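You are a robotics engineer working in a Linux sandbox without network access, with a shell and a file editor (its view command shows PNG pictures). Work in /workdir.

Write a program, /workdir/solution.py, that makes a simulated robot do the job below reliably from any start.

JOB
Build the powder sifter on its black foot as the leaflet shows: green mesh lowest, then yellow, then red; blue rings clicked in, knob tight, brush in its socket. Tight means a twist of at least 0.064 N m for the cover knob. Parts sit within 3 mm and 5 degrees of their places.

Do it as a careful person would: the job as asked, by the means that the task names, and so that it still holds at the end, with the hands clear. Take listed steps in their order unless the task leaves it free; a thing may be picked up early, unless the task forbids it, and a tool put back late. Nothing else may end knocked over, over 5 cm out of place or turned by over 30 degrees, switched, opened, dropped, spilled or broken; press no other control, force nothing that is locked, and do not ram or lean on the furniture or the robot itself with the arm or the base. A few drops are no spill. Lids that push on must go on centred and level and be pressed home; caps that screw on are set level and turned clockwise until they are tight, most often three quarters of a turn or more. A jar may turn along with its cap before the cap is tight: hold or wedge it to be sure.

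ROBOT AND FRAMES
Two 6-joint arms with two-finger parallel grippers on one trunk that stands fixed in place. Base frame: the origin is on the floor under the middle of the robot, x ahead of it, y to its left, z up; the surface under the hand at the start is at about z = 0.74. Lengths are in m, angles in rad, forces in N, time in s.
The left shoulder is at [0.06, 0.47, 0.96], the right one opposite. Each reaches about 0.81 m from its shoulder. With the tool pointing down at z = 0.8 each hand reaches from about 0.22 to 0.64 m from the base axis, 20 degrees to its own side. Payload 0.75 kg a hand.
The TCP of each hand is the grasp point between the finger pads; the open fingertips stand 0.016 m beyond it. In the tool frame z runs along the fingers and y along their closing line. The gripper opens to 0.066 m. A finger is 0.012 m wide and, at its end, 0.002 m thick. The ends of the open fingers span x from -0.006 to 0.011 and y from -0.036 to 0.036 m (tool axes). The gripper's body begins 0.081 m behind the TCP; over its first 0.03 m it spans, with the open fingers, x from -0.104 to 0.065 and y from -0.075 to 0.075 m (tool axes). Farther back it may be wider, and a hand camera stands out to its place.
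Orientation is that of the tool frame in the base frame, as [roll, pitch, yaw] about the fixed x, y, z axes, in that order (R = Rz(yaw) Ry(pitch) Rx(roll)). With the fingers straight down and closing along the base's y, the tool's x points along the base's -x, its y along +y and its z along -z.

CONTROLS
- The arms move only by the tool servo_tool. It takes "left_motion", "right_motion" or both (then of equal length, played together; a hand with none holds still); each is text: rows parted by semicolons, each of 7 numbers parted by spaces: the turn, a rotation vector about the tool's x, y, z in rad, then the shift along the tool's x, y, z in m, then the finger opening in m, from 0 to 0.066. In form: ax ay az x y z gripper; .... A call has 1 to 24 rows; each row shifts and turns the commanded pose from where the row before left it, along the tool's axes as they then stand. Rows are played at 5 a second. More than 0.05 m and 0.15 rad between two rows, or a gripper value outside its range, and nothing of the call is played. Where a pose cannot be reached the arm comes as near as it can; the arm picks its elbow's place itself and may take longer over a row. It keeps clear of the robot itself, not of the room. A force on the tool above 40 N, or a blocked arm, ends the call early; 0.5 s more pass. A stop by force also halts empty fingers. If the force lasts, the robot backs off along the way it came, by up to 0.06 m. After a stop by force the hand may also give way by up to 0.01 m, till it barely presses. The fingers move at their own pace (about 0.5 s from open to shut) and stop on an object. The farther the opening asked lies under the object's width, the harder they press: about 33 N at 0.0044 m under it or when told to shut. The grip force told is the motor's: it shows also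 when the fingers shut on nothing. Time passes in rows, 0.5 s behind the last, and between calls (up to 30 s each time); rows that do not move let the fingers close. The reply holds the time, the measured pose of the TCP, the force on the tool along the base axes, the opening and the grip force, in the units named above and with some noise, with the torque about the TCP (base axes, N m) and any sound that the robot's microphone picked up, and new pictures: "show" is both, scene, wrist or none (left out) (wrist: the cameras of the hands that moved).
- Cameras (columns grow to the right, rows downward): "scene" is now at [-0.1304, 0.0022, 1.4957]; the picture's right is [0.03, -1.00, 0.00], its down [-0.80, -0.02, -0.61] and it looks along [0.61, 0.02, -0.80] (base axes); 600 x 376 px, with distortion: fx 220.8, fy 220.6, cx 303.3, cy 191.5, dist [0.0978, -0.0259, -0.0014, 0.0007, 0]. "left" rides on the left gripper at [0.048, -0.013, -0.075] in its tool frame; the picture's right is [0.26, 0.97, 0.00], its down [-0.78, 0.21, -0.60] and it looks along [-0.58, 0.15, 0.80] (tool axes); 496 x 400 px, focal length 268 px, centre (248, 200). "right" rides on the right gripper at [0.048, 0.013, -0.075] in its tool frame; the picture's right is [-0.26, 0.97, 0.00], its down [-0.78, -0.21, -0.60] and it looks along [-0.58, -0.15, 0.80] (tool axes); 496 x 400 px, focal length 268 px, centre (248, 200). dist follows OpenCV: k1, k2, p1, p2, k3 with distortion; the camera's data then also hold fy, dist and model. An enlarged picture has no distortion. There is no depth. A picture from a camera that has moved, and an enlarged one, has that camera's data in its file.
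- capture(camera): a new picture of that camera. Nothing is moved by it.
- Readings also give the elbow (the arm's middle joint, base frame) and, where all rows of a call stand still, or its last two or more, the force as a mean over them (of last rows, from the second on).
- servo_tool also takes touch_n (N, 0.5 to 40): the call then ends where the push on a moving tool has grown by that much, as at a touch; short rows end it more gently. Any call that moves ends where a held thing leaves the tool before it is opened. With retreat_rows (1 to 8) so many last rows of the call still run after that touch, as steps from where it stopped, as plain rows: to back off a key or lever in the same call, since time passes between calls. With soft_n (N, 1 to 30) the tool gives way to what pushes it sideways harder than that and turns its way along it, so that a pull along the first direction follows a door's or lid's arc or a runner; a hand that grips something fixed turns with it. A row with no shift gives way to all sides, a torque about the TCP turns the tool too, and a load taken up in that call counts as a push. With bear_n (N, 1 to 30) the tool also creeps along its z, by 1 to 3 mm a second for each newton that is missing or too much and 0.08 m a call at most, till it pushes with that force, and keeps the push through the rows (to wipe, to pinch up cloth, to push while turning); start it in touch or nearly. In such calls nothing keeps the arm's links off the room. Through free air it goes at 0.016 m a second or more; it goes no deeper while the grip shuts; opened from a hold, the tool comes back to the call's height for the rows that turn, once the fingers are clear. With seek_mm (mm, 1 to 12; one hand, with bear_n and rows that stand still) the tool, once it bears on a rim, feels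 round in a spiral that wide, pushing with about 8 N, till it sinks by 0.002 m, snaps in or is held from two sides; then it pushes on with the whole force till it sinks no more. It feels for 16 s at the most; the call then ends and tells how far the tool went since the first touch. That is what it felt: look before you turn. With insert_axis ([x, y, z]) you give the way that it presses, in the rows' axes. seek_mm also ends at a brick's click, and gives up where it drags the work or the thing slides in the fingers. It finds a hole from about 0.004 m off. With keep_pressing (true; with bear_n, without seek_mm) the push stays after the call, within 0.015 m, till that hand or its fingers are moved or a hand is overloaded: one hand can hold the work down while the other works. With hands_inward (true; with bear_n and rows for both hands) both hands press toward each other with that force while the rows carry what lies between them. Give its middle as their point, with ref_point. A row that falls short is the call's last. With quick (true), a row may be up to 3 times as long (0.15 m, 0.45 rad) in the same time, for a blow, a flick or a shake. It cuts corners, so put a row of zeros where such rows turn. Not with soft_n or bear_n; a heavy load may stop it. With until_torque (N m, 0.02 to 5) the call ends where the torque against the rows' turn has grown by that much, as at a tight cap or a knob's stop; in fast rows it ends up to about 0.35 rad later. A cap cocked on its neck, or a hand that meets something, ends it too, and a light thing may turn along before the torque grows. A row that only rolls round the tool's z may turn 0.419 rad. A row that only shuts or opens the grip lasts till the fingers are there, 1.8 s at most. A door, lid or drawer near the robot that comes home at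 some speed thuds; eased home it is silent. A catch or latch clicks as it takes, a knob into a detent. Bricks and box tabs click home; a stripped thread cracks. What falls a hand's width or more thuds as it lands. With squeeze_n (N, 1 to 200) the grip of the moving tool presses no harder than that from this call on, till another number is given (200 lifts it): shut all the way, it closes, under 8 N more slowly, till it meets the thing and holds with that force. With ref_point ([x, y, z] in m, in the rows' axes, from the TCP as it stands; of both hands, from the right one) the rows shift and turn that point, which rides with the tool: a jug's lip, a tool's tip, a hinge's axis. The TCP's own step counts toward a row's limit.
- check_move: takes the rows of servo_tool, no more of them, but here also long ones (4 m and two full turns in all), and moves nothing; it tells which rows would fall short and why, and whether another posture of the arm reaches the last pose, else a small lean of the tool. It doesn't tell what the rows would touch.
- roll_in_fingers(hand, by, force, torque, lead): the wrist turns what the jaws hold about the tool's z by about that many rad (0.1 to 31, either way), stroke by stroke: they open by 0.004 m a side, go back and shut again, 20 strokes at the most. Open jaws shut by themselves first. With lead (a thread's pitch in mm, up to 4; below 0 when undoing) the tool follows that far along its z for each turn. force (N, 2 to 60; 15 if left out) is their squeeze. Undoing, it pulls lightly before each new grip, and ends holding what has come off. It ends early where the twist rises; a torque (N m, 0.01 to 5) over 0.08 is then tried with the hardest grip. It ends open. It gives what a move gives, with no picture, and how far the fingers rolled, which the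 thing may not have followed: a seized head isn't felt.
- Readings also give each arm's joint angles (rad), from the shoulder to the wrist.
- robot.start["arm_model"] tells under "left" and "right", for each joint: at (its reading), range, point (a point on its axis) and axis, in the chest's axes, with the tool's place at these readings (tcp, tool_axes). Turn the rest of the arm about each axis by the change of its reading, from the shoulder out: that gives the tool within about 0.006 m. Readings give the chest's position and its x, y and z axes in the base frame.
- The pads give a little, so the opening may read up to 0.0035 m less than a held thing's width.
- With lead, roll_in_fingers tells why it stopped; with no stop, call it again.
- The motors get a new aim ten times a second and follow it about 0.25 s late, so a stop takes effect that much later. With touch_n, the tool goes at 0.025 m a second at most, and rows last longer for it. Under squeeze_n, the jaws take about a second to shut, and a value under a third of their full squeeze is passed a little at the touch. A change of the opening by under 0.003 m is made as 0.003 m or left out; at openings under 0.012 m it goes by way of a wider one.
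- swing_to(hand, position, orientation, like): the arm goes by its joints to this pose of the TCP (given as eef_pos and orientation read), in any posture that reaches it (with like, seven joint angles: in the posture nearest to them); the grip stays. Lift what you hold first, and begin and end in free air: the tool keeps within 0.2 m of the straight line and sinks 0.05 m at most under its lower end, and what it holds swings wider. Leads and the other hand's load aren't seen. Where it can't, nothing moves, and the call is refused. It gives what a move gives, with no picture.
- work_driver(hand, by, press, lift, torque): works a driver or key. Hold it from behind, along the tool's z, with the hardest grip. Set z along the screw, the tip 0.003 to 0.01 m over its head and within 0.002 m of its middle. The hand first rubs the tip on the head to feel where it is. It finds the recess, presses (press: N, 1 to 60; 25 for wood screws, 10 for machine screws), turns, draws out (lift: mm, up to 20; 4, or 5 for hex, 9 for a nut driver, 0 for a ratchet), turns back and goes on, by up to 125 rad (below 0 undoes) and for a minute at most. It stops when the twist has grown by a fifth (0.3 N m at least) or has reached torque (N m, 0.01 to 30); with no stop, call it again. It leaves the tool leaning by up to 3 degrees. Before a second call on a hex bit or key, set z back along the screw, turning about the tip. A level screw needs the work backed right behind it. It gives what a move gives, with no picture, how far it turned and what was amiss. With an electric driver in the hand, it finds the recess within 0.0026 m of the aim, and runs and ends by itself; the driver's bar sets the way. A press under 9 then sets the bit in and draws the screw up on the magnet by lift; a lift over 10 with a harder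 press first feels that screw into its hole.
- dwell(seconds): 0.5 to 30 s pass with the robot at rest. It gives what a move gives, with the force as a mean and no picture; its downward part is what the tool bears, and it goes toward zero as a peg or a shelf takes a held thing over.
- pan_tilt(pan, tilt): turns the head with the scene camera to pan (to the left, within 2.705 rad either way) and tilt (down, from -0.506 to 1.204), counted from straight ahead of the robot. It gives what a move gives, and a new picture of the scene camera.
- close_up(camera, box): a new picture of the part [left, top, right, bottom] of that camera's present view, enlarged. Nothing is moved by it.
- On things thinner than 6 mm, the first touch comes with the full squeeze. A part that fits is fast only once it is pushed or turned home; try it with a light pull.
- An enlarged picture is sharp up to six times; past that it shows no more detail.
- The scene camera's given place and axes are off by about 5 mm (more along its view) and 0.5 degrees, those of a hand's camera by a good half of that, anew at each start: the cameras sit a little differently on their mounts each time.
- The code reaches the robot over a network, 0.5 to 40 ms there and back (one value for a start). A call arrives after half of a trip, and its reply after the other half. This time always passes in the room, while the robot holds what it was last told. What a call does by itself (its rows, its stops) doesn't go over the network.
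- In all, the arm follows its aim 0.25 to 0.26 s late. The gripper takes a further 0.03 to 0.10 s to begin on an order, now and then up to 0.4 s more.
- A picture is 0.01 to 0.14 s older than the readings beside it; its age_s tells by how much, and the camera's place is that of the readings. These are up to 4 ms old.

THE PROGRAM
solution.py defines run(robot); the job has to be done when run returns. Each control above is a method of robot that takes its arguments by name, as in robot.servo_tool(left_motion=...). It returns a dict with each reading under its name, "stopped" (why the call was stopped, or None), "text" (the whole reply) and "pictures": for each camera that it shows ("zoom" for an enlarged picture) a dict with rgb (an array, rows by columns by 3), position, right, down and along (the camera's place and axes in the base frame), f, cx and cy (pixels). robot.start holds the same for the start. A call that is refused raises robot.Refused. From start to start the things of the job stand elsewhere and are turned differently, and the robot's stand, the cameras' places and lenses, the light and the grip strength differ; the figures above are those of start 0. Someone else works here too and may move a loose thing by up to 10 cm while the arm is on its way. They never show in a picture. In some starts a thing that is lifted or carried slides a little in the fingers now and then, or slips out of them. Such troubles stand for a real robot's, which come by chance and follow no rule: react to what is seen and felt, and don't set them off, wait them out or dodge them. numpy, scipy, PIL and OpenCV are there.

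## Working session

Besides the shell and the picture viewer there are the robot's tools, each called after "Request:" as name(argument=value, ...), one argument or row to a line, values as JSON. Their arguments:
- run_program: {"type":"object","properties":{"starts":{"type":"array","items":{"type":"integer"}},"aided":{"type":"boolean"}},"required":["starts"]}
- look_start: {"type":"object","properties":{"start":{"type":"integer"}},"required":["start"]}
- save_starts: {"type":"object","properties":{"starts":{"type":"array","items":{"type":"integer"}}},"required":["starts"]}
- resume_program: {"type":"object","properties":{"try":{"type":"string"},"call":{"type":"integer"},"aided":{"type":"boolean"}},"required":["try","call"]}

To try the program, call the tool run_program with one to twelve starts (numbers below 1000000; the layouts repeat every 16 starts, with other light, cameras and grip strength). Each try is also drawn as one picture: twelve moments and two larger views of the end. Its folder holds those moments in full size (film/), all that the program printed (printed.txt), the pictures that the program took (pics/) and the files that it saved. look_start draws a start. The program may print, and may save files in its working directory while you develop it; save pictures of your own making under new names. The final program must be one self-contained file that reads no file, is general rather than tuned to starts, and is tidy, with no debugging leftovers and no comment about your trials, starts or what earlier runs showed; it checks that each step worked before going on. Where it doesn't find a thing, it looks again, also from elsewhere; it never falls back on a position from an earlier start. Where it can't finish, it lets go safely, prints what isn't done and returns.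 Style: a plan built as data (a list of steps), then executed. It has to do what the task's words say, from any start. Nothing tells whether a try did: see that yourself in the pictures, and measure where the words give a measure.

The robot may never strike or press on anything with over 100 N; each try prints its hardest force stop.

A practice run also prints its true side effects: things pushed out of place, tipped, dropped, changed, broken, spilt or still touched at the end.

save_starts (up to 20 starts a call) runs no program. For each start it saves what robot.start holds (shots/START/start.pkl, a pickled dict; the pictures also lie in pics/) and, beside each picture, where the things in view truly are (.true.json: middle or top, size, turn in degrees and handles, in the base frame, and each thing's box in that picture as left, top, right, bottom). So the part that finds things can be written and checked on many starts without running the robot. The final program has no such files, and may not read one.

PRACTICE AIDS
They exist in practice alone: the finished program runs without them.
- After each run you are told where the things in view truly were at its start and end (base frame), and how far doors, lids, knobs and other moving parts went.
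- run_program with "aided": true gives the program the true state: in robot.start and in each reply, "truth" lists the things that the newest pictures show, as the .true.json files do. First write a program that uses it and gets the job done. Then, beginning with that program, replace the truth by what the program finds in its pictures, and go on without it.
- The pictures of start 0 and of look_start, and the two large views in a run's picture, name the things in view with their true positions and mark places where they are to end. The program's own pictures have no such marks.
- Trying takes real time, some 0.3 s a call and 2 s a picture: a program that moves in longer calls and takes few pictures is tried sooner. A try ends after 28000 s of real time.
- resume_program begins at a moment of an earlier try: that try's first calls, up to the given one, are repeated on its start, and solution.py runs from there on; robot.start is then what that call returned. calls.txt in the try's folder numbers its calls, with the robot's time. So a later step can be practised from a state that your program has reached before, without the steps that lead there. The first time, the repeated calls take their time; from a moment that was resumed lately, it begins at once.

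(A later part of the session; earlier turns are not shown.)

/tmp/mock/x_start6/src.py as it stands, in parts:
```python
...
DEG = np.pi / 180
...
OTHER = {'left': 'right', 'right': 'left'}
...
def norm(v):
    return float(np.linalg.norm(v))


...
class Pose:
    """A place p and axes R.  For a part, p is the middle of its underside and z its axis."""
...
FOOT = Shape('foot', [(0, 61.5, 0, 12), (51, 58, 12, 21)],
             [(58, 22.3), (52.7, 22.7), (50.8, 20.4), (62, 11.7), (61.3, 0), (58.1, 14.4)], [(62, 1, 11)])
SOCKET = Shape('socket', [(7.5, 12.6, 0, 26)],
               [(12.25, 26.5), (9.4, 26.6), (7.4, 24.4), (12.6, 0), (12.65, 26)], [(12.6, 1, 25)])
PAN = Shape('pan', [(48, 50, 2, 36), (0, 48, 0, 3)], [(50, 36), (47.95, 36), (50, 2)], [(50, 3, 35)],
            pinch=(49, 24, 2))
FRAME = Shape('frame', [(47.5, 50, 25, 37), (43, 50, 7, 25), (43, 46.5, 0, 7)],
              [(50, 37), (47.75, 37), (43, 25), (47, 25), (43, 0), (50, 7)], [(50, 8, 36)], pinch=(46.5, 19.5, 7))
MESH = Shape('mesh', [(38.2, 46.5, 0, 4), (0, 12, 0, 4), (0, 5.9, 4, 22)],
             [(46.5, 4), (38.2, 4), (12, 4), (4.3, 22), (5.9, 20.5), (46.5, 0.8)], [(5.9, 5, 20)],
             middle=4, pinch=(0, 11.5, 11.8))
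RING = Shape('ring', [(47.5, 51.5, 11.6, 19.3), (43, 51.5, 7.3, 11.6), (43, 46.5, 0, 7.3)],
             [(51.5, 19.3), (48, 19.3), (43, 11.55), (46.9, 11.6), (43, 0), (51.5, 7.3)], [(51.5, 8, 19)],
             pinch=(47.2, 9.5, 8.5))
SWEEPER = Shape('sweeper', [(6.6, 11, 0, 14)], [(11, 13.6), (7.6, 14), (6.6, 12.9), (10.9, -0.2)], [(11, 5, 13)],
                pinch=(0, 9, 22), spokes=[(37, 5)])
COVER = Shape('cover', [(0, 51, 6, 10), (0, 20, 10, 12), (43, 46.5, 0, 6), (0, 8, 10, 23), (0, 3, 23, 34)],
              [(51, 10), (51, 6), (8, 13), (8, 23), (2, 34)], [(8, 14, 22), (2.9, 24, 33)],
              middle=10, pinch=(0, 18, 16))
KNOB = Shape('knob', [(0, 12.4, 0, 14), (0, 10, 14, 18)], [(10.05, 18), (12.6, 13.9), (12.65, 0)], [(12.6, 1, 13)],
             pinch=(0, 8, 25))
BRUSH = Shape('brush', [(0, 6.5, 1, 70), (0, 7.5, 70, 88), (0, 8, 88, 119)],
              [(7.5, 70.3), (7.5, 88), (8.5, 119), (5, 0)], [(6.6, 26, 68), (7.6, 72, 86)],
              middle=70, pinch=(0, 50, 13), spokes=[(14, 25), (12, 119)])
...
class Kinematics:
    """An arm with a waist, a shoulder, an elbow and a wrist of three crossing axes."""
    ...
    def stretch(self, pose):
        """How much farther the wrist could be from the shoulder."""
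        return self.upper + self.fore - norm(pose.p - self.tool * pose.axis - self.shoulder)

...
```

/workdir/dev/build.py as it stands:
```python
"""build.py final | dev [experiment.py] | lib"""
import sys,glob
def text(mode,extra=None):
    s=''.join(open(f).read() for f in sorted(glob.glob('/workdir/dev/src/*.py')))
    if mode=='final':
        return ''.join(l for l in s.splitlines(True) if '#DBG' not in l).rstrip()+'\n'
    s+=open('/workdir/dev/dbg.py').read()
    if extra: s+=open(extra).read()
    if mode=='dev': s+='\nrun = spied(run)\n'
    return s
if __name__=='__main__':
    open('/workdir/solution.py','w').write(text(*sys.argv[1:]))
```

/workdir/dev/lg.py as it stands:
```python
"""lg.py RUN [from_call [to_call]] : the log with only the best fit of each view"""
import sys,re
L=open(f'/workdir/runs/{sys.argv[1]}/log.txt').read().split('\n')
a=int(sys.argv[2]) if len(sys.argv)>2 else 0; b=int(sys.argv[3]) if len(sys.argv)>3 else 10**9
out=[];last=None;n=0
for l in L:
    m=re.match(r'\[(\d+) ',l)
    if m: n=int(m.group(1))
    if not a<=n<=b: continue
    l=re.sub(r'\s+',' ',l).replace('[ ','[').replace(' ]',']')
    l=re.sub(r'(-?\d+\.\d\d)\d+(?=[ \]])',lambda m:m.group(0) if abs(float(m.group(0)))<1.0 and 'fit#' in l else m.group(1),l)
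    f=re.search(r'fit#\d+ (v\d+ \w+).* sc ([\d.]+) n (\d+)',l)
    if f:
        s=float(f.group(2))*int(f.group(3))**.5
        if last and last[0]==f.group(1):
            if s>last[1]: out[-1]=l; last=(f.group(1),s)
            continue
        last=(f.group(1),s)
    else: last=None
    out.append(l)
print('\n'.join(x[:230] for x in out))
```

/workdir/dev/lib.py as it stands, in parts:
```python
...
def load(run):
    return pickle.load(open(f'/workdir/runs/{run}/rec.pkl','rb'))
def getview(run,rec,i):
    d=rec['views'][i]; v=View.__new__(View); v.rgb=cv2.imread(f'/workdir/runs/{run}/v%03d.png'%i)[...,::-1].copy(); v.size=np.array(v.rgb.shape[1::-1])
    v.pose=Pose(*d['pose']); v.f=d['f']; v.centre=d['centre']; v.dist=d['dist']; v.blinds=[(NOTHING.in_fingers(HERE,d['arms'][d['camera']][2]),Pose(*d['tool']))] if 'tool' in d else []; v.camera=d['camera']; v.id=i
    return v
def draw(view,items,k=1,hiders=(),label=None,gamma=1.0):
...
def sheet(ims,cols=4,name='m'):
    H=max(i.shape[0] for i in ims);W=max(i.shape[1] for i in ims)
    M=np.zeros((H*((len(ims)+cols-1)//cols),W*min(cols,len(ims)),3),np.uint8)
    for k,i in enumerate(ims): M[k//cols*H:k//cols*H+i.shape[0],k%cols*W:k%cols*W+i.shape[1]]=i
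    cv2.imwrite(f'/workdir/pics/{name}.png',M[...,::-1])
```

View /workdir/pics/m.png

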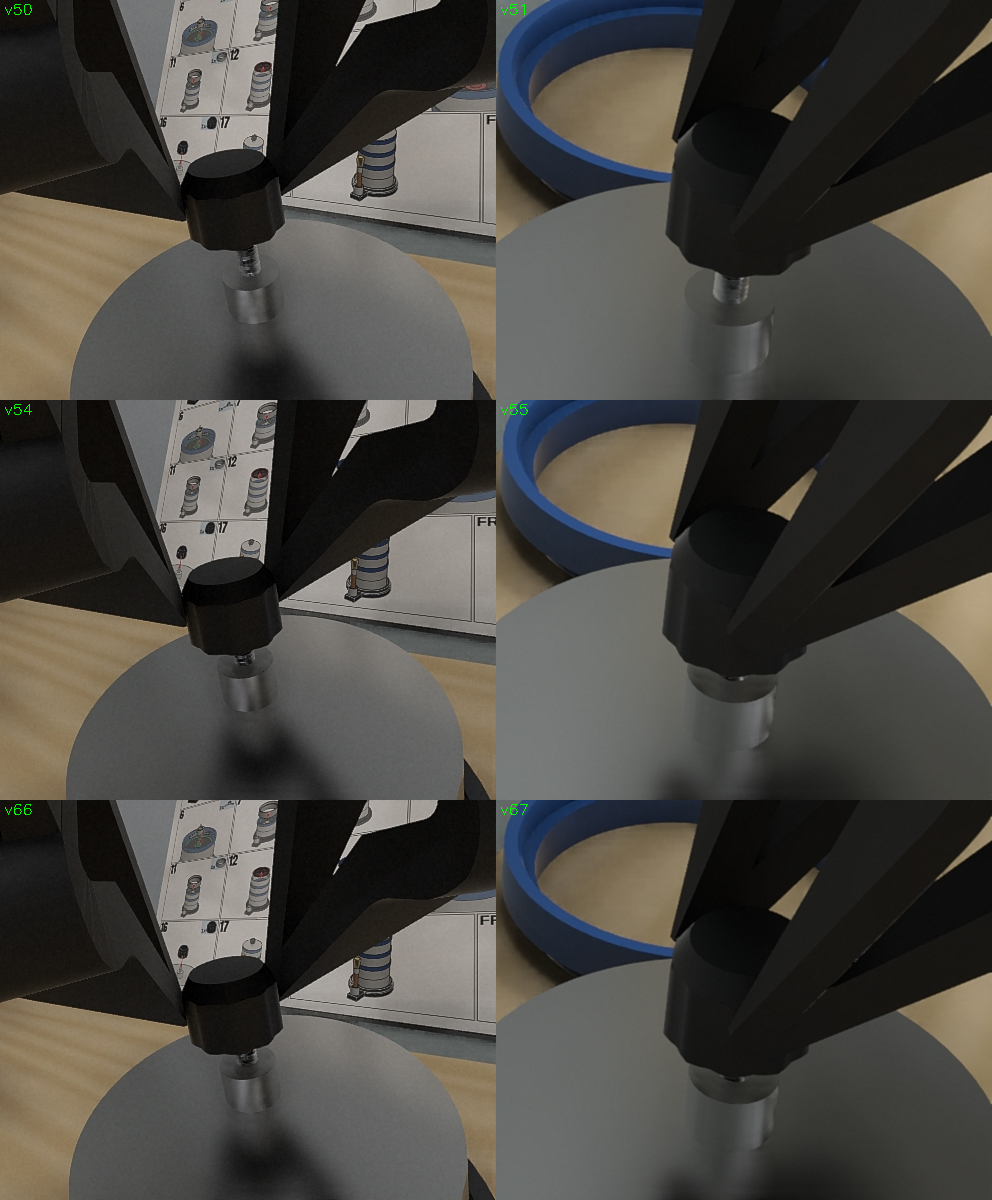

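```bash
cd /workdir/dev; cat t16.py; python t16.py 019_start136 115 170 | cut -c1-250; python lg.py 019_start73 40 62
```

```text
import sys,pickle,numpy as np
np.set_printoptions(precision=3,suppress=True,linewidth=200)
R=pickle.load(open(f'/workdir/runs/{sys.argv[1]}/rec.pkl','rb'))
a,b=int(sys.argv[2]),int(sys.argv[3])
for r in R['arm']:
    if a<=r['call']<=b: print(r['call'],r['side'],r['kind'],'p',r['pose'][0],'z',r['pose'][1][:,2],'q',r['q'],'f',r['force'],'w %.1f'%(r['width']*1e3),r['stopped'] or '')
116 right servo p [ 0.592 -0.019  0.86 ] z [ 0.467  0.5   -0.73 ] q [ 0.675  0.923  0.942  0.195  0.538 -0.126] f [-0.2  0.4  3. ] w 24.8 
119 right servo p [ 0.592 -0.019  0.855] z [ 0.467  0.498 -0.731] q [ 0.675  0.932  0.944  0.195  0.529 -0.124] f [-0.4 -0.5  5.4] w 24.8 
122 right servo p [ 0.593 -0.018  0.855] z [ 0.468  0.501 -0.728] q [ 0.675  0.932  0.944  0.197  0.524 -0.126] f [-1.2 -1.2  7.4] w 24.8 
125 right servo p [ 0.593 -0.019  0.862] z [ 0.461  0.491 -0.739] q [ 0.675  0.93   0.92   0.18   0.564 -0.112] f [ 1.5  1.7 -5.9] w 24.8 
128 right servo p [ 0.595 -0.018  0.893] z [ 0.488  0.518 -0.703] q [ 0.674  0.876  0.937  0.192  0.55  -0.117] f [2.7 1.8 3.1] w 24.8 
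131 right servo p [ 0.59  -0.017  0.863] z [ 0.461  0.502 -0.732] q [ 0.679  0.92   0.941  0.195  0.546 -0.117] f [-2.6 -2.7  1.9] w 24.8 
134 right servo p [ 0.592 -0.018  0.861] z [ 0.463  0.502 -0.731] q [ 0.675  0.927  0.932  0.199  0.545 -0.124] f [1.6 1.4 3.8] w 24.8 
137 right servo p [ 0.592 -0.019  0.862] z [ 0.463  0.502 -0.731] q [ 0.674  0.923  0.937  0.201  0.545 -0.126] f [0.4 0.2 2.9] w 24.8 
140 right servo p [ 0.592 -0.018  0.856] z [ 0.468  0.502 -0.727] q [ 0.675  0.934  0.941  0.202  0.527 -0.127] f [-0.6 -1.7  5.6] w 24.8 
143 right servo p [ 0.593 -0.018  0.856] z [ 0.47   0.505 -0.724] q [ 0.674  0.934  0.942  0.206  0.518 -0.133] f [0.2 0.4 8.9] w 24.8 
146 right servo p [ 0.592 -0.018  0.861] z [ 0.46   0.497 -0.736] q [ 0.675  0.93   0.92   0.188  0.56  -0.115] f [ 1.7  0.3 -5.8] w 24.8 
149 right servo p [ 0.594 -0.018  0.892] z [ 0.482  0.514 -0.71 ] q [ 0.674  0.881  0.929  0.19   0.565 -0.113] f [-5.1 -3.7  1.1] w 24.8 
152 right servo p [ 0.59  -0.016  0.862] z [ 0.462  0.505 -0.729] q [ 0.679  0.923  0.939  0.202  0.541 -0.126] f [-9.3 -6.7  0.9] w 24.8 
155 right servo p [ 0.592 -0.019  0.859] z [ 0.458  0.501 -0.735] q [ 0.674  0.929  0.935  0.204  0.546 -0.131] f [-8.4 -7.   1.5] w 24.8 
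158 right servo p [ 0.592 -0.018  0.858] z [ 0.462  0.502 -0.731] q [ 0.674  0.932  0.934  0.204  0.539 -0.133] f [0.1 0.  3. ] w 24.8 
161 right servo p [ 0.594 -0.018  0.855] z [ 0.468  0.505 -0.725] q [ 0.674  0.937  0.937  0.208  0.522 -0.136] f [1.7 0.1 8.3] w 24.8 
164 right servo p [ 0.595 -0.018  0.855] z [ 0.475  0.507 -0.719] q [ 0.672  0.934  0.949  0.211  0.504 -0.141] f [6.8 4.2 9.2] w 24.8 
167 right servo p [ 0.592 -0.018  0.86 ] z [ 0.459  0.496 -0.737] q [ 0.675  0.932  0.923  0.187  0.559 -0.115] f [ 1.7  0.5 -6.9] w 24.8 
170 right servo p [ 0.598 -0.014  0.899] z [ 0.485  0.511 -0.71 ] q [ 0.675  0.895  0.88   0.175  0.599 -0.098] f [-1.7 -1.   1.8] w 24.8 
[40 33s] fit#85 v27 mesh p [0.381 -0.1946 0.7503] d [2.5 0.4 -1.7] ax [0.5 -0.4] sc 0.83 n 222 err 2.34 0.57
[40 33s] option mesh 0.54 [0.37 -0.19] [0.38 -0.19 0.75] 1 deg 0.83 n 222
[40 33s] fit#86 v27 mesh p [0.3689 -0.5026 0.7491] d [2.4 -1.6 -2.9] ax [0.2 -0.2] sc 0.84 n 223 err 2.52 0.45
[40 33s] option mesh 0.63 [0.36 -0.50] [0.36 -0.50 0.74] 0 deg 0.84 n 223
[40 33s] fit#87 v27 mesh p [0.3711 -0.3436 0.7495] d [1.6 -1.6 -2.5] ax [0.2 -0.4] sc 0.79 n 224 err 2.41 0.52
[40 33s] option mesh 0.66 [0.36 -0.34] [0.37 -0.34 0.74] 0 deg 0.79 n 224
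[40 33s] fit#88 v27 ring p [0.6015 -0.3237 0.7499] d [2.5 -1.2 -2.1] ax [-0.1 0.] sc 0.79 n 281 err 2.55 0.35
[40 33s] option ring 0.71 [0.59 -0.32] [0.60 -0.32 0.74] 0 deg 0.79 n 281
[40 33s] fit#89 v27 ring p [0.6018 -0.1951 0.7501] d [2.8 -0.1 -1.9] ax [-0.1 -0.] sc 0.80 n 281 err 2.49 0.37
[40 33s] option ring 0.69 [0.59 -0.19] [0.60 -0.19 0.75] 0 deg 0.80 n 281
[40 33s] fit#90 v27 ring p [0.6054 -0.5043 0.7536] d [-5.6 -0.3 1.6] ax [-4.8 -8.7] sc 0.46 n 279 err 3.73 0.42
[40 33s] option ring 0.58 [0.61 -0.50] [0.60 -0.50 0.75] 10 deg 0.46 n 279
[40 33s] fit#91 v27 ring p [0.6577 -0.2564 0.7533] d [-2.8 1.6 1.3] ax [9.5 7.6] sc 0.16 n 266 err 4.86 0.92
[40 33s] option ring 0.31 [0.66 -0.25] [0.65 -0.25 0.75] 12 deg 0.16 n 266
[40 33s] fit#92 v27 ring p [0.6428 -0.5678 0.7519] d [-13.2 -3.8 -0.1] ax [18.9 0.2] sc 0.13 n 255 err 5.65 0.83
[40 33s] option ring 0.27 [0.65 -0.56] [0.64 -0.56 0.75] 19 deg 0.13 n 255
[40 33s] fit#93 v27 brush p [0.5957 0.3299 0.7575] d [8.7 4.4 5.5] ax [0.2 -0.1] sc 0.78 n 54 err 5.92 0.56
[40 33s] option brush 0.28 [0.58 0.32] [0.59 0.32 0.75] 0 deg 0.78 n 54
[40 33s] fit#94 v27 brush p [0.6014 0.3324 0.7524] d [-8.1 -8.1 0.4] ax [0.2 -0.] sc 0.75 n 54 err 6.03 0.56
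[40 33s] option brush 0.18 [0.60 0.34] [0.60 0.33 0.75] 0 deg 0.75 n 54
[40 33s] fit#95 v27 brush p [0.5552 0.3125 0.7497] d [-6.3 -4. -2.3] ax [0. -0.1] sc 0.29 n 54 err 6.14 0.66
[40 33s] option brush 0.07 [0.56 0.31] [0.55 0.31 0.74] 0 deg 0.29 n 54
[40 33s] fit#96 v27 pan p [0.3571 0.0103 0.7496] d [-3.4 -1.7 -2.4] ax [-0.5 -0.1] sc 0.60 n 217 err 1.91 0.54
[40 33s] option pan 0.58 [0.36 0.01] [0.35 0.01 0.74] 1 deg 0.60 n 217
[40 33s] option pan 0.58 [0.36 0.01] [0.35 0.01 0.74] 1 deg 0.60 n 217
[40 33s] fit#98 v27 pan p [0.3798 0.2042 0.7543] d [11.8 0.2 2.3] ax [0.4 0.3] sc 0.56 n 214 err 2.11 0.53
[40 33s] option pan 0.57 [0.36 0.20] [0.37 0.20 0.75] 1 deg 0.56 n 214
[40 33s] option pan 0.57 [0.36 0.20] [0.37 0.20 0.75] 1 deg 0.55 n 214
[40 33s] fit#100 v27 pan p [0.3801 0.3324 0.7545] d [10.6 2.4 2.5] ax [0.4 0.2] sc 0.52 n 215 err 2.26 0.50
[40 33s] option pan 0.55 [0.36 0.33] [0.38 0.33 0.75] 0 deg 0.52 n 215
[40 33s] option pan 0.55 [0.36 0.33] [0.37 0.33 0.75] 1 deg 0.51 n 215
[40 33s] fit#102 v27 pan p [0.5766 0.1957 0.7522] d [-8.9 -5.3 0.2] ax [-2.2 0.8] sc 0.40 n 188 err 3.79 0.69
[40 33s] option pan 0.47 [0.58 0.20] [0.57 0.19 0.75] 2 deg 0.40 n 188
[40 33s] option pan 0.47 [0.58 0.20] [0.58 0.19 0.74] 1 deg 0.40 n 186
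[40 33s] fit#104 v27 pan p [0.5358 0.0644 0.753] d [16.3 -0.1 1.] ax [-0. 0.1] sc 0.60 n 192 err 2.38 0.57
[40 33s] option pan 0.41 [0.51 0.06] [0.53 0.06 0.75] 0 deg 0.60 n 192
[40 33s] option pan 0.41 [0.51 0.06] [0.53 0.06 0.75] 0 deg 0.60 n 192
[40 33s] fit#107 v27 pan p [0.3443 0.1041 0.7472] d [-1.2 -1.3 0.1] ax [-1.7 3.4] sc 0.19 n 218 err 3.20 1.03
[40 33s] option pan 0.24 [0.35 0.11] [0.33 0.10 0.74] 7 deg 0.18 n 218
[40 33s] option pan 0.24 [0.35 0.11] [0.34 0.10 0.74] 4 deg 0.19 n 218
[40 33s] fit#108 v27 pan p [0.505 0.3232 0.7521] d [3.5 -17.3 0.1] ax [-1.3 13.] sc 0.18 n 197 err 4.59 0.91
[40 33s] option pan 0.21 [0.50 0.34] [0.50 0.32 0.75] 13 deg 0.18 n 197
[40 33s] option pan 0.21 [0.50 0.34] [0.50 0.32 0.74] 19 deg 0.17 n 197
[40 33s] fit#110 v27 frame p [0.354 0.0102 0.7526] d [-6.5 -1.8 0.6] ax [-0. 0.1] sc 0.64 n 340 err 1.47 0.40
[40 33s] option frame 0.58 [0.36 0.01] [0.35 0.01 0.75] 0 deg 0.64 n 340
[40 33s] option frame 0.58 [0.36 0.01] [0.35 0.01 0.75] 0 deg 0.64 n 340
[40 33s] fit#112 v27 frame p [0.3801 0.2043 0.7535] d [12.1 0.3 1.5] ax [-0. 0.2] sc 0.68 n 331 err 1.55 0.36
[40 33s] option frame 0.57 [0.36 0.20] [0.38 0.20 0.75] 0 deg 0.68 n 331
[40 33s] option frame 0.57 [0.36 0.20] [0.37 0.20 0.75] 0 deg 0.68 n 331
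[40 33s] fit#114 v27 frame p [0.3801 0.3323 0.754] d [10.6 2.3 2.] ax [0. 0.] sc 0.66 n 328 err 1.63 0.34
[40 33s] option frame 0.55 [0.36 0.33] [0.38 0.33 0.75] 0 deg 0.66 n 328
[40 33s] option frame 0.55 [0.36 0.33] [0.37 0.33 0.75] 0 deg 0.66 n 328
[40 33s] fit#116 v27 frame p [0.5748 0.1986 0.7519] d [-10.7 -2.4 -0.1] ax [-1.2 -1.8] sc 0.27 n 284 err 3.71 0.65
[40 33s] option frame 0.47 [0.58 0.20] [0.57 0.19 0.75] 2 deg 0.27 n 284
[40 33s] option frame 0.47 [0.58 0.20] [0.58 0.19 0.74] 1 deg 0.27 n 281
[40 33s] fit#119 v27 frame p [0.534 0.0642 0.7544] d [5.5 0.8 -5.8] ax [-0.2 0.2] sc 0.39 n 292 err 2.52 0.53
[40 33s] option frame 0.41 [0.51 0.06] [0.52 0.06 0.75] 8 deg 0.37 n 288
[40 33s] option frame 0.41 [0.51 0.06] [0.53 0.06 0.75] 0 deg 0.39 n 292
[40 33s] fit#121 v27 frame p [0.3475 0.106 0.7472] d [2.1 -0.5 -0.1] ax [0.2 -9.8] sc 0.16 n 342 err 2.77 0.82
[40 33s] option frame 0.24 [0.35 0.11] [0.36 0.10 0.75] 18 deg 0.14 n 369
[40 33s] option frame 0.24 [0.35 0.11] [0.34 0.10 0.74] 10 deg 0.16 n 342
[40 33s] fit#123 v27 frame p [0.4826 0.3514 0.7466] d [-14.9 14.8 0.1] ax [-1.3 2.7] sc 0.17 n 298 err 4.45 0.63
[40 33s] option frame 0.21 [0.50 0.34] [0.49 0.34 0.75] 13 deg 0.16 n 305
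[40 33s] option frame 0.21 [0.50 0.34] [0.48 0.35 0.74] 3 deg 0.17 n 298
[40 33s] fit#124 v27 cover p [0.367 0.0104 0.762] d [0.5 -1.6 10.] ax [1.8 -0.1] sc 0.52 n 175 err 2.75 0.68
[40 33s] option cover 0.59 [0.36 0.01] [0.36 0.01 0.76] 2 deg 0.52 n 175
[40 33s] fit#125 v27 cover p [0.3865 0.2069 0.7503] d [14. 1.4 -1.7] ax [-8.3 -2.9] sc 0.44 n 172 err 2.86 0.98
[40 33s] option cover 0.57 [0.37 0.20] [0.38 0.20 0.75] 9 deg 0.44 n 172
[40 33s] fit#126 v27 cover p [0.3864 0.3364 0.7512] d [13.9 3.4 -0.8] ax [-7.6 -4.9] sc 0.42 n 172 err 3.01 0.92
[40 33s] option cover 0.55 [0.37 0.33] [0.38 0.33 0.75] 9 deg 0.42 n 172
[40 33s] fit#127 v27 cover p [0.6014 0.2042 0.752] d [8.4 0.2 0.] ax [0.3 -0.1] sc 0.58 n 154 err 3.69 0.65
[40 33s] option cover 0.47 [0.59 0.20] [0.60 0.20 0.75] 0 deg 0.58 n 154
[40 33s] fit#128 v27 cover p [0.5258 0.0671 0.7543] d [-1.2 1.1 2.3] ax [4.3 -2.9] sc 0.40 n 159 err 3.99 0.79
[40 33s] option cover 0.42 [0.52 0.06] [0.52 0.06 0.75] 5 deg 0.40 n 159
[40 33s] fit#129 v27 cover p [0.3574 0.1078 0.7525] d [1.4 -4.7 0.5] ax [3.8 4.9] sc 0.18 n 172 err 4.19 1.28
[40 33s] option cover 0.24 [0.35 0.11] [0.35 0.10 0.75] 6 deg 0.18 n 172
[40 33s] fit#130 v27 cover p [0.4999 0.3652 0.7523] d [-9.1 20.2 0.3] ax [1.6 -1.7] sc 0.18 n 162 err 5.94 1.47
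[40 33s] option cover 0.22 [0.50 0.34] [0.49 0.36 0.75] 2 deg 0.18 n 162
[40 33s] fit#131 v27 knob p [0.3814 -0.1091 0.7519] d [5.9 -1.1 -0.1] ax [-0.1 -0.3] sc 0.76 n 54 err 3.08 2.60
[40 33s] option knob 0.64 [0.37 -0.10] [0.38 -0.10 0.75] 0 deg 0.76 n 54
[40 33s] fit#132 v27 knob p [0.4489 -0.0632 0.7541] d [8.9 -4.7 2.1] ax [2.3 5.7] sc 0.47 n 35 err 3.30 4.21
[40 33s] option knob 0.21 [0.44 -0.05] [0.44 -0.06 0.75] 6 deg 0.47 n 35
[40 33s] fit#133 v27 knob p [0.2421 0.3567 0.7518] d [1.6 -6.3 -0.2] ax [1.5 5.9] sc 0.29 n 56 err 3.20 4.14
[40 33s] option knob 0.12 [0.24 0.36] [0.24 0.35 0.75] 6 deg 0.29 n 56
[40 33s] fit#134 v27 knob p [0.2364 -0.6118 0.7522] d [0.4 -1.3 0.2] ax [1.4 2.2] sc 0.21 n 54 err 3.49 5.29
[40 33s] option knob 0.10 [0.23 -0.61] [0.23 -0.61 0.75] 3 deg 0.21 n 54
[40 33s] fit#135 v27 knob p [0.7632 0.1939 0.7521] d [0.7 -2.6 0.1] ax [-0.9 3.6] sc 0.28 n 42 err 3.84 6.71
[40 33s] option knob 0.09 [0.76 0.19] [0.76 0.19 0.75] 4 deg 0.28 n 42
[40 33s] fit#136 v27 knob p [0.4815 -0.4812 0.7521] d [1. -2.7 0.1] ax [-6.3 2.3] sc 0.50 n 47 err 3.52 3.40
[40 33s] option knob 0.09 [0.48 -0.47] [0.48 -0.48 0.75] 7 deg 0.50 n 47
[40 33s] fit#137 v27 sweeper p [0.4837 -0.4843 0.751] d [-2.8 1.7 -1.] ax [0.4 -1.1] sc 0.65 n 54 err 2.82 3.23
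[40 33s] option sweeper 0.45 [0.48 -0.48] [0.48 -0.48 0.75] 1 deg 0.65 n 54
[40 33s] fit#138 v27 sweeper p [0.4693 0.1363 0.7513] d [-2.2 -0.2 -0.7] ax [1.5 0.5] sc 0.67 n 54 err 2.63 4.00
[40 33s] option sweeper 0.42 [0.47 0.13] [0.46 0.13 0.75] 2 deg 0.67 n 54
[40 33s] fit#139 v27 sweeper p [0.5131 0.3083 0.7512] d [-3.4 -0.7 -0.8] ax [1.6 -0.4] sc 0.65 n 54 err 2.75 3.65
[40 33s] option sweeper 0.40 [0.51 0.30] [0.51 0.30 0.75] 2 deg 0.65 n 54
[40 33s] fit#140 v27 sweeper p [0.2175 -0.6407 0.752] d [-0.5 -0.2 -0.] ax [-0.5 -0.2] sc 0.18 n 60 err 2.81 5.70
[40 33s] option sweeper 0.14 [0.21 -0.64] [0.21 -0.64 0.75] 1 deg 0.18 n 60
[40 33s] fit#141 v27 sweeper p [0.2185 -0.3998 0.7519] d [-1. 0.7 -0.1] ax [-0.9 -3.2] sc 0.20 n 60 err 2.58 4.90
[40 33s] option sweeper 0.12 [0.21 -0.40] [0.21 -0.39 0.75] 3 deg 0.20 n 60
[40 33s] fit#142 v27 sweeper p [0.2265 0.629 0.7522] d [2.5 -1. 0.2] ax [-3.2 1.6] sc 0.19 n 59 err 2.80 5.32
[40 33s] option sweeper 0.11 [0.22 0.63] [0.22 0.62 0.75] 4 deg 0.19 n 59
[40 33s] fit#143 v27 sweeper p [0.2192 -0.4366 0.751] d [-0.3 7.4 -1.] ax [-2. -2.6] sc 0.20 n 60 err 2.60 5.33
[40 33s] option sweeper 0.09 [0.21 -0.44] [0.21 -0.43 0.75] 3 deg 0.20 n 60
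[40 33s] fit#144 v27 sweeper p [0.2835 -0.0138 0.7524] d [4. 2.7 0.4] ax [-3.6 0.2] sc 0.16 n 59 err 2.59 8.10
[40 33s] option sweeper 0.08 [0.27 -0.01] [0.28 -0.01 0.75] 4 deg 0.16 n 59
[40 33s] choice 1.689091865686235
[40 33s] plan left lean 41 [0.53 0.06 0.75] True
[42 41s] fit#145 v28 pan p [0.5305 0.076 0.7373] d [0.8 0.6 -4.3] ax [0.3 -4.8] sc 0.57 n 326 err 0.18 0.16
[45 45s] fit#148 v29 pan p [0.5288 0.0667 0.7407] d [2.5 -2.4 -6.2] ax [0.3 -4.2] sc 0.58 n 134 err 0.85 0.29
[45 45s] miss [-4.69 -6.38 -3.71] q [0.52 0.92 1.08 0.61 0.69 -1.11]
[47 49s] fit#152 v30 pan p [0.5292 0.0658 0.7405] d [-5.8 3.5 -5.9] ax [0.3 -4.] sc 0.60 n 141 err 0.68 0.25
[47 49s] miss [1.06 -1.15 1.52] q [0.53 0.93 1.08 0.62 0.68 -1.10]
[49 50s] fit#154 v31 pan p [0.5291 0.0635 0.7408] d [1.5 -1.6 -1.4] ax [0.2 -3.9] sc 0.59 n 138 err 0.41 0.15
[50 51s] at grasp [-2.05 2.40 -3.15] [-7.9 4.8 3.1]
[51 53s] width 0.0032
[55 59s] fit#155 v32 foot p [0.5444 -0.0439 0.7669] d [1. 4.4 3.1] ax [0.4 0.5] sc 0.61 n 582 err 0.22 0.13
[56 59s] fit#157 v33 foot p [0.5402 -0.0601 0.7518] d [-0.6 0.1 0.8] ax [0.1 0.1] sc 0.60 n 586 err 0.15 0.08
[59 61s] fit#158 v34 pan p [0.5374 -0.064 0.8278] d [-1.1 -11.8 -1.7] ax [-1.2 7.8] sc 0.64 n 319 err 0.25 0.11
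[59 61s] gap [3.65 4.56 -61.35] tilt [-1.22 7.76] [-10.7 12.5 1.3] w 3.0
[61 66s] fit#161 v35 pan p [0.5395 -0.063 0.7892] d [-0.1 -1.2 0.7] ax [-0.7 0.9] sc 0.78 n 332 err 0.13 0.08
[61 66s] gap [1.60 3.51 -22.77] tilt [-0.73 0.88] [1.4 -0.7 2.1] w 3.0
[61 66s] SETBACK the left arm does not reach
[62 68s] SETBACK there is no room to set the pan down
```

```bash
cd /workdir/dev; cat > t20.py <<'E'
from lib import *
import glob
for run in sys.argv[1:]:
    R=load(run)
    st=pickle.load(open('/workdir/shots/0/start.pkl','rb'))
    M={s:Kinematics(st['arm_model'][s],np.array(st['chest position'])) for s in OTHER}
    for r in R['arm']:
        m=M[r['side']]; a=Pose(*r['aim']); p=Pose(*r['pose'])
        if min(m.stretch(a),m.stretch(p))<0.03: print(run,r['call'],r['side'],r['kind'],'stretch aim %.0f pose %.0f'%(m.stretch(a)*1e3,m.stretch(p)*1e3),'lean %.1f'%(180-a.tilt/DEG),a.p,r['q'])
print(m.upper,m.fore,m.tool)
E
python t20.py 019_start73 | cut -c1-200 | head -30; for s in 17 37 56 90 96 114 131 134 136; do python t20.py 019_start$s | awk '{print $7}' | sort -n | head -3 | tr '\n' ' '; echo; done
```

```text
019_start73 58 left swing stretch aim 28 pose 30 lean 42.7 [ 0.5663 -0.0202  0.8638] [ 0.836  0.995  0.824 -0.379  0.672  0.571]
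019_start73 60 left servo stretch aim 9 pose 10 lean 38.3 [ 0.5707 -0.0204  0.8285] [ 0.848  1.166  0.56  -0.386  0.862  0.487]
019_start73 62 left servo stretch aim 4 pose 4 lean 40.0 [ 0.5733 -0.0247  0.8941] [ 0.848  1.175  0.405 -0.346  1.     0.419]
019_start73 68 left swing stretch aim 25 pose 26 lean 42.7 [ 0.5727 -0.0198  0.8549] [ 0.826  1.031  0.784 -0.363  0.672  0.552]
019_start73 70 left servo stretch aim 7 pose 8 lean 37.4 [ 0.5712 -0.0192  0.8301] [ 0.845  1.185  0.515 -0.368  0.902  0.463]
019_start73 72 left servo stretch aim 2 pose 1 lean 39.0 [ 0.5736 -0.0235  0.8957] [ 0.846  1.227  0.305 -0.326  1.08   0.386]
019_start73 78 left swing stretch aim 25 pose 26 lean 42.7 [ 0.5736 -0.0192  0.8561] [ 0.824  1.028  0.782 -0.358  0.674  0.541]
019_start73 80 left swing stretch aim 23 pose 24 lean 41.2 [ 0.5701 -0.0161  0.88  ] [ 0.824  1.03   0.763 -0.33   0.749  0.499]
019_start73 86 left swing stretch aim 26 pose 28 lean 42.7 [ 0.5706 -0.02    0.8543] [ 0.829  1.021  0.805 -0.368  0.663  0.553]
0.30585888903218095 0.30006922534641906 0.19982765073933084
 17 23 
 23 23 
 13 20 
 12 16 
 26 30 
 19 22 
 12 17 
 10 16 
 21 
```

```bash
cd /workdir/dev; cat src/c_vision.py
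```

```text
# ------------------------------------------------------------------ vision

class View:
    """A picture with its camera, whose x runs right, y down and z along the line of sight."""

    def __init__(self, picture):
        self.rgb = picture['rgb']
        self.size = np.array(self.rgb.shape[1::-1])
        axes = np.column_stack([picture[k] for k in ('right', 'down', 'along')])
        self.pose = Pose(picture['position'], Rotation.from_matrix(axes).as_matrix())
        self.f = np.array([picture['f'], picture.get('fy', picture['f'])])
        self.centre = np.array([picture['cx'], picture['cy']]) - 0.5
        self.dist = np.array(picture.get('dist', np.zeros(5)), float)
        self.blinds = []

    @cached_property
    def tones(self):
        """The picture in square-root brightness, which evens out the grain."""
        return cv2.GaussianBlur(np.sqrt(self.rgb.astype(np.float32) / 255), (0, 0), 0.7)

    @cached_property
    def grain(self):
        return np.percentile(np.linalg.norm(self.tones[::3, 2:] - self.tones[::3, :-2], axis=-1), 40) / 2

    def within(self, frame):
        """The same view, with its places told in another frame."""
        view, change = copy.copy(self), frame.inverse()
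        view.pose, view.blinds = change * self.pose, [(shape, change * pose) for shape, pose in self.blinds]
        return view

    def project(self, points):
        local = self.pose.into(points)
        xy = local[..., :2] / np.maximum(local[..., 2:], 1e-3)
        if self.dist.any():
            k1, k2, p1, p2, k3 = self.dist
            x, y = xy[..., 0], xy[..., 1]
            r2 = np.minimum(x * x + y * y, 2.6)
            gain = 1 + r2 * (k1 + r2 * (k2 + r2 * k3))
            xy = np.stack([x * gain + 2 * p1 * x * y + p2 * (r2 + 2 * x * x),
                           y * gain + p1 * (r2 + 2 * y * y) + 2 * p2 * x * y], -1)
        return xy * self.f + self.centre

    def on_level(self, pixel, z):
        """The point at height z that shows at the pixel; for pictures with no distortion."""
        ray = self.pose.R @ np.append((np.asarray(pixel) - self.centre) / self.f, 1.0)
        return self.pose.p + ray * (z - self.pose.p[2]) / ray[2]

    def scale(self, point):
        """Pixels for each metre at the point."""
        return self.f[0] / max(self.pose.into(point)[2], 0.03)

    def holds(self, pixels, margin=2):
        return np.all((pixels >= margin) & (pixels <= self.size - 1 - margin), axis=-1)


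def sample(image, pixels):
    """Values of the image at any array of fractional pixels."""
    flat = pixels.reshape(-1, 2).astype(np.float32)
    padded = np.concatenate([flat, np.zeros((-len(flat) % 1024, 2), np.float32)]).reshape(-1, 1024, 2)
    values = cv2.remap(image, padded, None, cv2.INTER_LINEAR, borderMode=cv2.BORDER_REPLICATE)
    return values.reshape((-1,) + image.shape[2:])[:len(flat)].reshape(pixels.shape[:-1] + image.shape[2:])


def hidden_by(shape, pose, points, eye):
    """Which of the points the shape hides from the eye."""
    start, eye = pose.into(points), pose.into(eye)
    ray = unit(eye - start)
    rise = np.where(abs(ray[:, 2]) < 1e-6, 1e-6, ray[:, 2])
    a = (ray[:, :2] ** 2).sum(1) + 1e-12
    b = (ray[:, :2] * start[:, :2]).sum(1)
    c = (start[:, :2] ** 2).sum(1)
    hidden = np.zeros(len(points), bool)
    for inner, outer, low, high in shape.tubes + np.array([0.25, -0.25, 0.15, -0.15]) * MM:
        ends = np.sort([(low - start[:, 2]) / rise, (high - start[:, 2]) / rise], axis=0)
        first, last = np.maximum(ends[0], 0.6 * MM), ends[1]
        nearest, at_first, at_last = (a * t * t + 2 * b * t + c
                                      for t in (np.clip(-b / a, first, np.maximum(first, last)), first, last))
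        hidden |= (last > first) & (nearest < outer ** 2) & (np.maximum(at_first, at_last) > inner ** 2)
    for faces in shape.hulls:
        at_start, at_eye = start @ faces[:, :3].T + faces[:, 3], faces[:, :3] @ eye + faces[:, 3]
        crossing = at_start / (at_start - at_eye + 1e-12)
        hidden |= (np.where(at_start > at_eye, crossing, 0).max(1, initial=0)
                   < np.where(at_start > at_eye, 1, crossing).min(1, initial=1))
    return hidden


def outline(shape, pose, view, hiders=(), anywhere=False):
    """Points on the edges that the view shows of the shape: places, directions, edge numbers."""
    spacing = max(5.0 / view.scale(pose.p), 0.35 * MM)
    points, ways, numbers = [], [], []
    for number, (r, z) in enumerate(shape.rims):
        angle = np.linspace(0, 2 * np.pi, int(np.clip(2 * np.pi * r / spacing, 16, 130)), endpoint=False)
        cos, sin = np.cos(angle), np.sin(angle)
        points.append(np.column_stack([r * cos, r * sin, z + 0 * cos]))
        ways.append(np.column_stack([-sin, cos, 0 * cos]))
        numbers.append(np.full(len(angle), number))
    eye = pose.into(view.pose.p)
    for number, (r, low, high) in enumerate(shape.walls, len(shape.rims)):
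        if norm(eye[:2]) > 1.1 * r:
            z = np.linspace(low, high, int(np.clip((high - low) / spacing, 2, 24)) + 2)[1:-1]
            for side in (-1, 1):
                points.append(r * heading(azimuth_of(eye) + side * np.arccos(r / norm(eye[:2]))) + z[:, None] * UP)
                ways.append(np.tile(UP, (len(z), 1)))
                numbers.append(np.full(len(z), number))
    for start, end in shape.lines:
        points.append(np.linspace(start, end, int(np.clip(norm(end - start) / spacing, 4, 30)) + 2)[1:-1])
        ways.append(np.tile(unit(end - start), (len(points[-1]), 1)))
        numbers.append(np.full(len(points[-1]), -1))
    points, ways, numbers = pose.out(np.vstack(points)), np.vstack(ways) @ pose.R.T, np.concatenate(numbers)
    pixels = view.project(points)
    seen = (view.holds(pixels, 3) | anywhere) & (view.pose.into(points)[:, 2] > 0.015)
    for body, place in [(shape, pose), *hiders, *(() if anywhere else view.blinds)]:
        seen &= ~hidden_by(body, place, points, view.pose.p)
    return points[seen], ways[seen], numbers[seen]


class EdgeSearch:
    """The edges found across a shape's outline, and how a change of pose would shift that outline.

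    A change is five numbers: a shift, and turns about the base's x and y through the shape's middle.
    """
    KEPT = 6

    def __init__(self, shape, pose, views, hiders, spread):
        self.middle = pose.raised(shape.middle).p
        self.reach = 4.0
        scans = [self.scan(shape, pose, view, hiders, spread) for view in views]
        self.slopes, self.found, self.strength = (np.vstack(rows) for rows in zip(*scans))

    def scan(self, shape, pose, view, hiders, spread):
        points, ways, numbers = outline(shape, pose, view, hiders)
        if len(points) < 15:
            raise Setback('the %s is out of sight' % shape.name)
        pixels = view.project(points)
        along = unit(view.project(points + 1e-5 * ways) - pixels)
        across = np.column_stack([along[:, 1], -along[:, 0]])
        self.numbers, self.pixels, self.across = numbers, pixels, across  #DBG
        pull = np.column_stack([((view.project(points + 1e-5 * e) - pixels) * across).sum(1) / 1e-5 for e in np.eye(3)])
        slopes = np.hstack([pull, np.cross(points - self.middle, pull)[:, :2]])
        reach = np.ceil(np.clip(2.2 * np.percentile(np.linalg.norm(slopes * spread, axis=1), 75), 4, 70))
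        self.reach = max(self.reach, reach)
        steps = np.arange(-reach - 1, reach + 1.1, 0.5)
        lines = pixels[:, None] + steps[:, None] * across[:, None]
        strips = np.stack([sample(view.tones, lines + t * along[:, None]) for t in (-2.4, -0.8, 0.8, 2.4)])
        rises = strips[:, :, 2:] - strips[:, :, :-2]
        mean = rises.mean(0)
        power = np.linalg.norm(mean, axis=-1)
        clutter = np.linalg.norm(rises - mean, axis=-1).mean(0)
        peak = (power[:, 1:-1] > power[:, :-2]) & (power[:, 1:-1] >= power[:, 2:]) & view.holds(lines[:, 2:-2])
        floor = max(min(2.0 * np.percentile(power, 40), 5.0 * view.grain), 0.003)
        clean = np.maximum(power - 0.7 * clutter - 0.4 * floor, 0)[:, 1:-1]
        strength = np.where(peak, clean / (clean + 1.5 * floor), 0)
        best = np.argsort(-strength, axis=1)[:, :self.KEPT]
        before, at, after = (np.take_along_axis(power, best + k, 1) for k in range(3))
        between = np.clip((before - after) / np.minimum(before - 2 * at + after, -1e-9), -1, 1)
        return slopes, steps[best + 2] + 0.25 * between, np.take_along_axis(strength, best, 1)

    def agreement(self, changes, blur):
        """For each change and point, the support by the best edge and the pixels that are missing to it."""
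        gaps = self.found - (changes @ self.slopes.T)[..., None]
        support = self.strength * np.exp(-0.5 * (gaps / blur) ** 2)
        best = support.argmax(-1)[..., None]
        return np.take_along_axis(support, best, -1)[..., 0], np.take_along_axis(gaps, best, -1)[..., 0]

    def screen(self, changes, blur):
        """The summed support of very many changes, by table."""
        steps = np.arange(-self.reach - 2, self.reach + 2)
        table = (self.strength[..., None] * np.exp(-0.5 * ((self.found[..., None] - steps) / blur) ** 2)).max(1)
        every = slice(None, None, max(1, len(table) // 220))
        index = np.clip(np.rint(changes @ self.slopes[every].T - steps[0]), 0, len(steps) - 1).astype(int)
        return table[every][np.arange(index.shape[1]), index].sum(1)

    def settle(self, changes, blurs, wanted, spread):
        """Draws each change to the edges near it, and weakly to the wanted change."""
        for blur in blurs:
            weights, gaps = self.agreement(changes, blur)
            weights = weights / (2.0 * blur) ** 2
            normal = (weights[:, None, :] * self.slopes.T) @ self.slopes + np.diag(spread ** -2.0)
            pulls = (weights * gaps) @ self.slopes + (wanted - changes) / spread ** 2
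            changes = changes + np.linalg.solve(normal, pulls[..., None])[..., 0]
        return changes, normal


def likely_places(shape, guess, view, reach, count, hiders=()):
    """Poses shifted across the line of sight, by up to reach, at which the outline best meets edges."""
    points, ways, _ = outline(shape, guess, view, hiders, anywhere=True)
    middle = guess.raised(shape.middle).p
    shrink = min(1.0, 1 / (view.scale(middle) * max(0.6 * MM, shape.radius / 45)))
    small = cv2.GaussianBlur(cv2.resize(view.tones, None, fx=shrink, fy=shrink, interpolation=cv2.INTER_AREA), (0, 0), 0.7)
    gx, gy = cv2.Sobel(small, cv2.CV_32F, 1, 0, ksize=1), cv2.Sobel(small, cv2.CV_32F, 0, 1, ksize=1)
    xx, xy, yy = (gx * gx).sum(-1), (gx * gy).sum(-1), (gy * gy).sum(-1)
    norming = xx + yy + 9 * max(np.median(xx + yy), 1e-5)
    span = int(np.ceil(reach * view.scale(middle) * shrink))
    pixels = (view.project(points) + 0.5) * shrink - 0.5
    along = unit(view.project(points + 1e-5 * ways) - view.project(points))
    pad = span + 1
    first, second = (np.pad(cv2.GaussianBlur(field / norming, (0, 0), 0.8), 2 * pad) for field in (yy - xx, -2 * xy))
    votes = np.zeros((2 * span + 1,) * 2, np.float32)
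    for (u, v), (a, b) in zip(np.rint(pixels).astype(int), along):
        if -pad < u < small.shape[1] + pad - 1 and -pad < v < small.shape[0] + pad - 1:
            window = np.s_[v + 2 * pad - span:v + 2 * pad + span + 1, u + 2 * pad - span:u + 2 * pad + span + 1]
            votes += (a * a - b * b) * first[window] + 2 * a * b * second[window]
    tops = np.argwhere(votes == cv2.dilate(votes, np.ones((9, 9), np.uint8)))
    tops = tops[np.argsort(-votes[tuple(tops.T)])[:count]]
    sight = unit(middle - view.pose.p)
    places = []
    for v, u in (tops - span) / shrink:
        shift = view.pose.R @ np.array([u, v, 0]) / view.scale(middle)
        places.append(guess.shifted(shift - sight * (shift @ sight)))
    return places


class Fit:
    """A fitted pose with the share of its outline that edges bear out and its likely error."""

    def __init__(self, pose, score, count, error):
        self.pose, self.score, self.count, self.error = pose, score, count, error


def fit(shape, guess, views, shift, tilt, hiders=()):
    """Finds the shape in the views near the guess, which may be off by about that shift and tilt."""
    spread = np.concatenate([np.broadcast_to(shift, 3), np.broadcast_to(tilt, 2)]).astype(float)
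    random = np.random.default_rng(0)
    first = guess.raised(shape.middle).p
    pose, tolerance = guess, spread
    for round_number in range(4):
        search = EdgeSearch(shape, pose, views, hiders, tolerance)
        wanted = np.concatenate([first - search.middle, swing_between(pose.axis, guess.axis)[:2]])
        changes, coarse = np.zeros((1, 5)), 1.0
        if round_number < 2:
            coarse = max(search.reach / 14, 1.2)
            changes = random.normal(size=(9000, 5)) * tolerance * random.uniform(0.4, 1.15, (9000, 1))
            changes = changes[np.argsort(-search.screen(changes, coarse))[:48]]
            changes[-1] = 0
        changes, normals = search.settle(changes, np.geomspace(coarse * 1.2, 0.6, 10), wanted, spread)
        support = search.agreement(changes, 0.8)[0]
        best = np.argmax(support.sum(1) - 0.6 * (((changes - wanted) / spread) ** 2).sum(1))
        pose = pose.turned(np.append(changes[best, 3:], 0), search.middle).shifted(changes[best, :3])
        tolerance = np.minimum(spread, np.array([2 * MM] * 3 + [2 * DEG] * 2)) * (1.0 if round_number == 0 else 0.15)
    error = np.sqrt(np.diag(np.linalg.inv(normals[best])))
    result = Fit(pose, float(support[best].mean()), support.shape[1], error)
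    result.search = search  #DBG
    record_fit(shape, guess, views[-1], shift, tilt, hiders, result)  #DBG
    return result


def fits_from(guesses, shape, view, shift, tilt, hiders):
    """The fits from those of the guesses that the view shows."""
    fits = []
    for guess in guesses:
        try:
            fits.append(fit(shape, guess, [view], shift, tilt, hiders))
        except Setback:
            continue
    return fits


def find(shape, guess, view, reach, tilt, hiders=()):
    """As fit, for a guess that may be far off."""
    sight = abs(unit(guess.raised(shape.middle).p - view.pose.p))
    shift = min(0.25 * shape.radius, 4 * MM) + sight * min(0.4 * reach, 5 * MM)
    fits = fits_from(likely_places(shape, guess, view, reach, 3), shape, view, shift, tilt, hiders)
    if not fits:
        raise Setback('the %s is out of sight' % shape.name)
    return max(fits, key=lambda found: found.score * np.sqrt(found.count))
```

```bash
cd /workdir/dev; cat > t21.py <<'E'
from lib import *
run=sys.argv[1]; rec=load(run)
S={s.name:s for s in (FOOT,SOCKET,PAN,FRAME,RING,MESH,SWEEPER,COVER,KNOB,BRUSH)}
ims=[]
for i in map(int,sys.argv[2].split(',')):
    v=getview(run,rec,i); 
    fits=[f for f in rec['fits'] if f['view']==i]
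    items=[]
    for name in set(f['shape'] for f in fits):
        f=max([f for f in fits if f['shape']==name],key=lambda f:f['score'])
        p=Pose(*f['pose'])
        if norm(p.p)<0.05: continue
        items.append((S[name],p)); print(i,name,p.p,f['score'])
        for h,hp in f['hiders']:
            if h=='cover': items.append((S[h],Pose(*hp)))
    v.blinds=[]
    im=draw(v,items,k=3,label='v%d'%i,gamma=0.6)
    H,W=im.shape[:2]; ims.append(im[H//4:H//4+700,W//2-350:W//2+350])
sheet(ims,int(sys.argv[3]) if len(sys.argv)>3 else 2)
E
python t21.py 019_start136 50,51,54,55 2
```

```text
50 cover [ 0.5904 -0.0129  0.7976] 0.6213439359605988
51 knob [ 0.5916 -0.0135  0.8311] 0.5443974549666751
54 cover [ 0.5902 -0.0112  0.7972] 0.6150390583918927
55 knob [ 0.5931 -0.0136  0.8258] 0.5394057518471891
```

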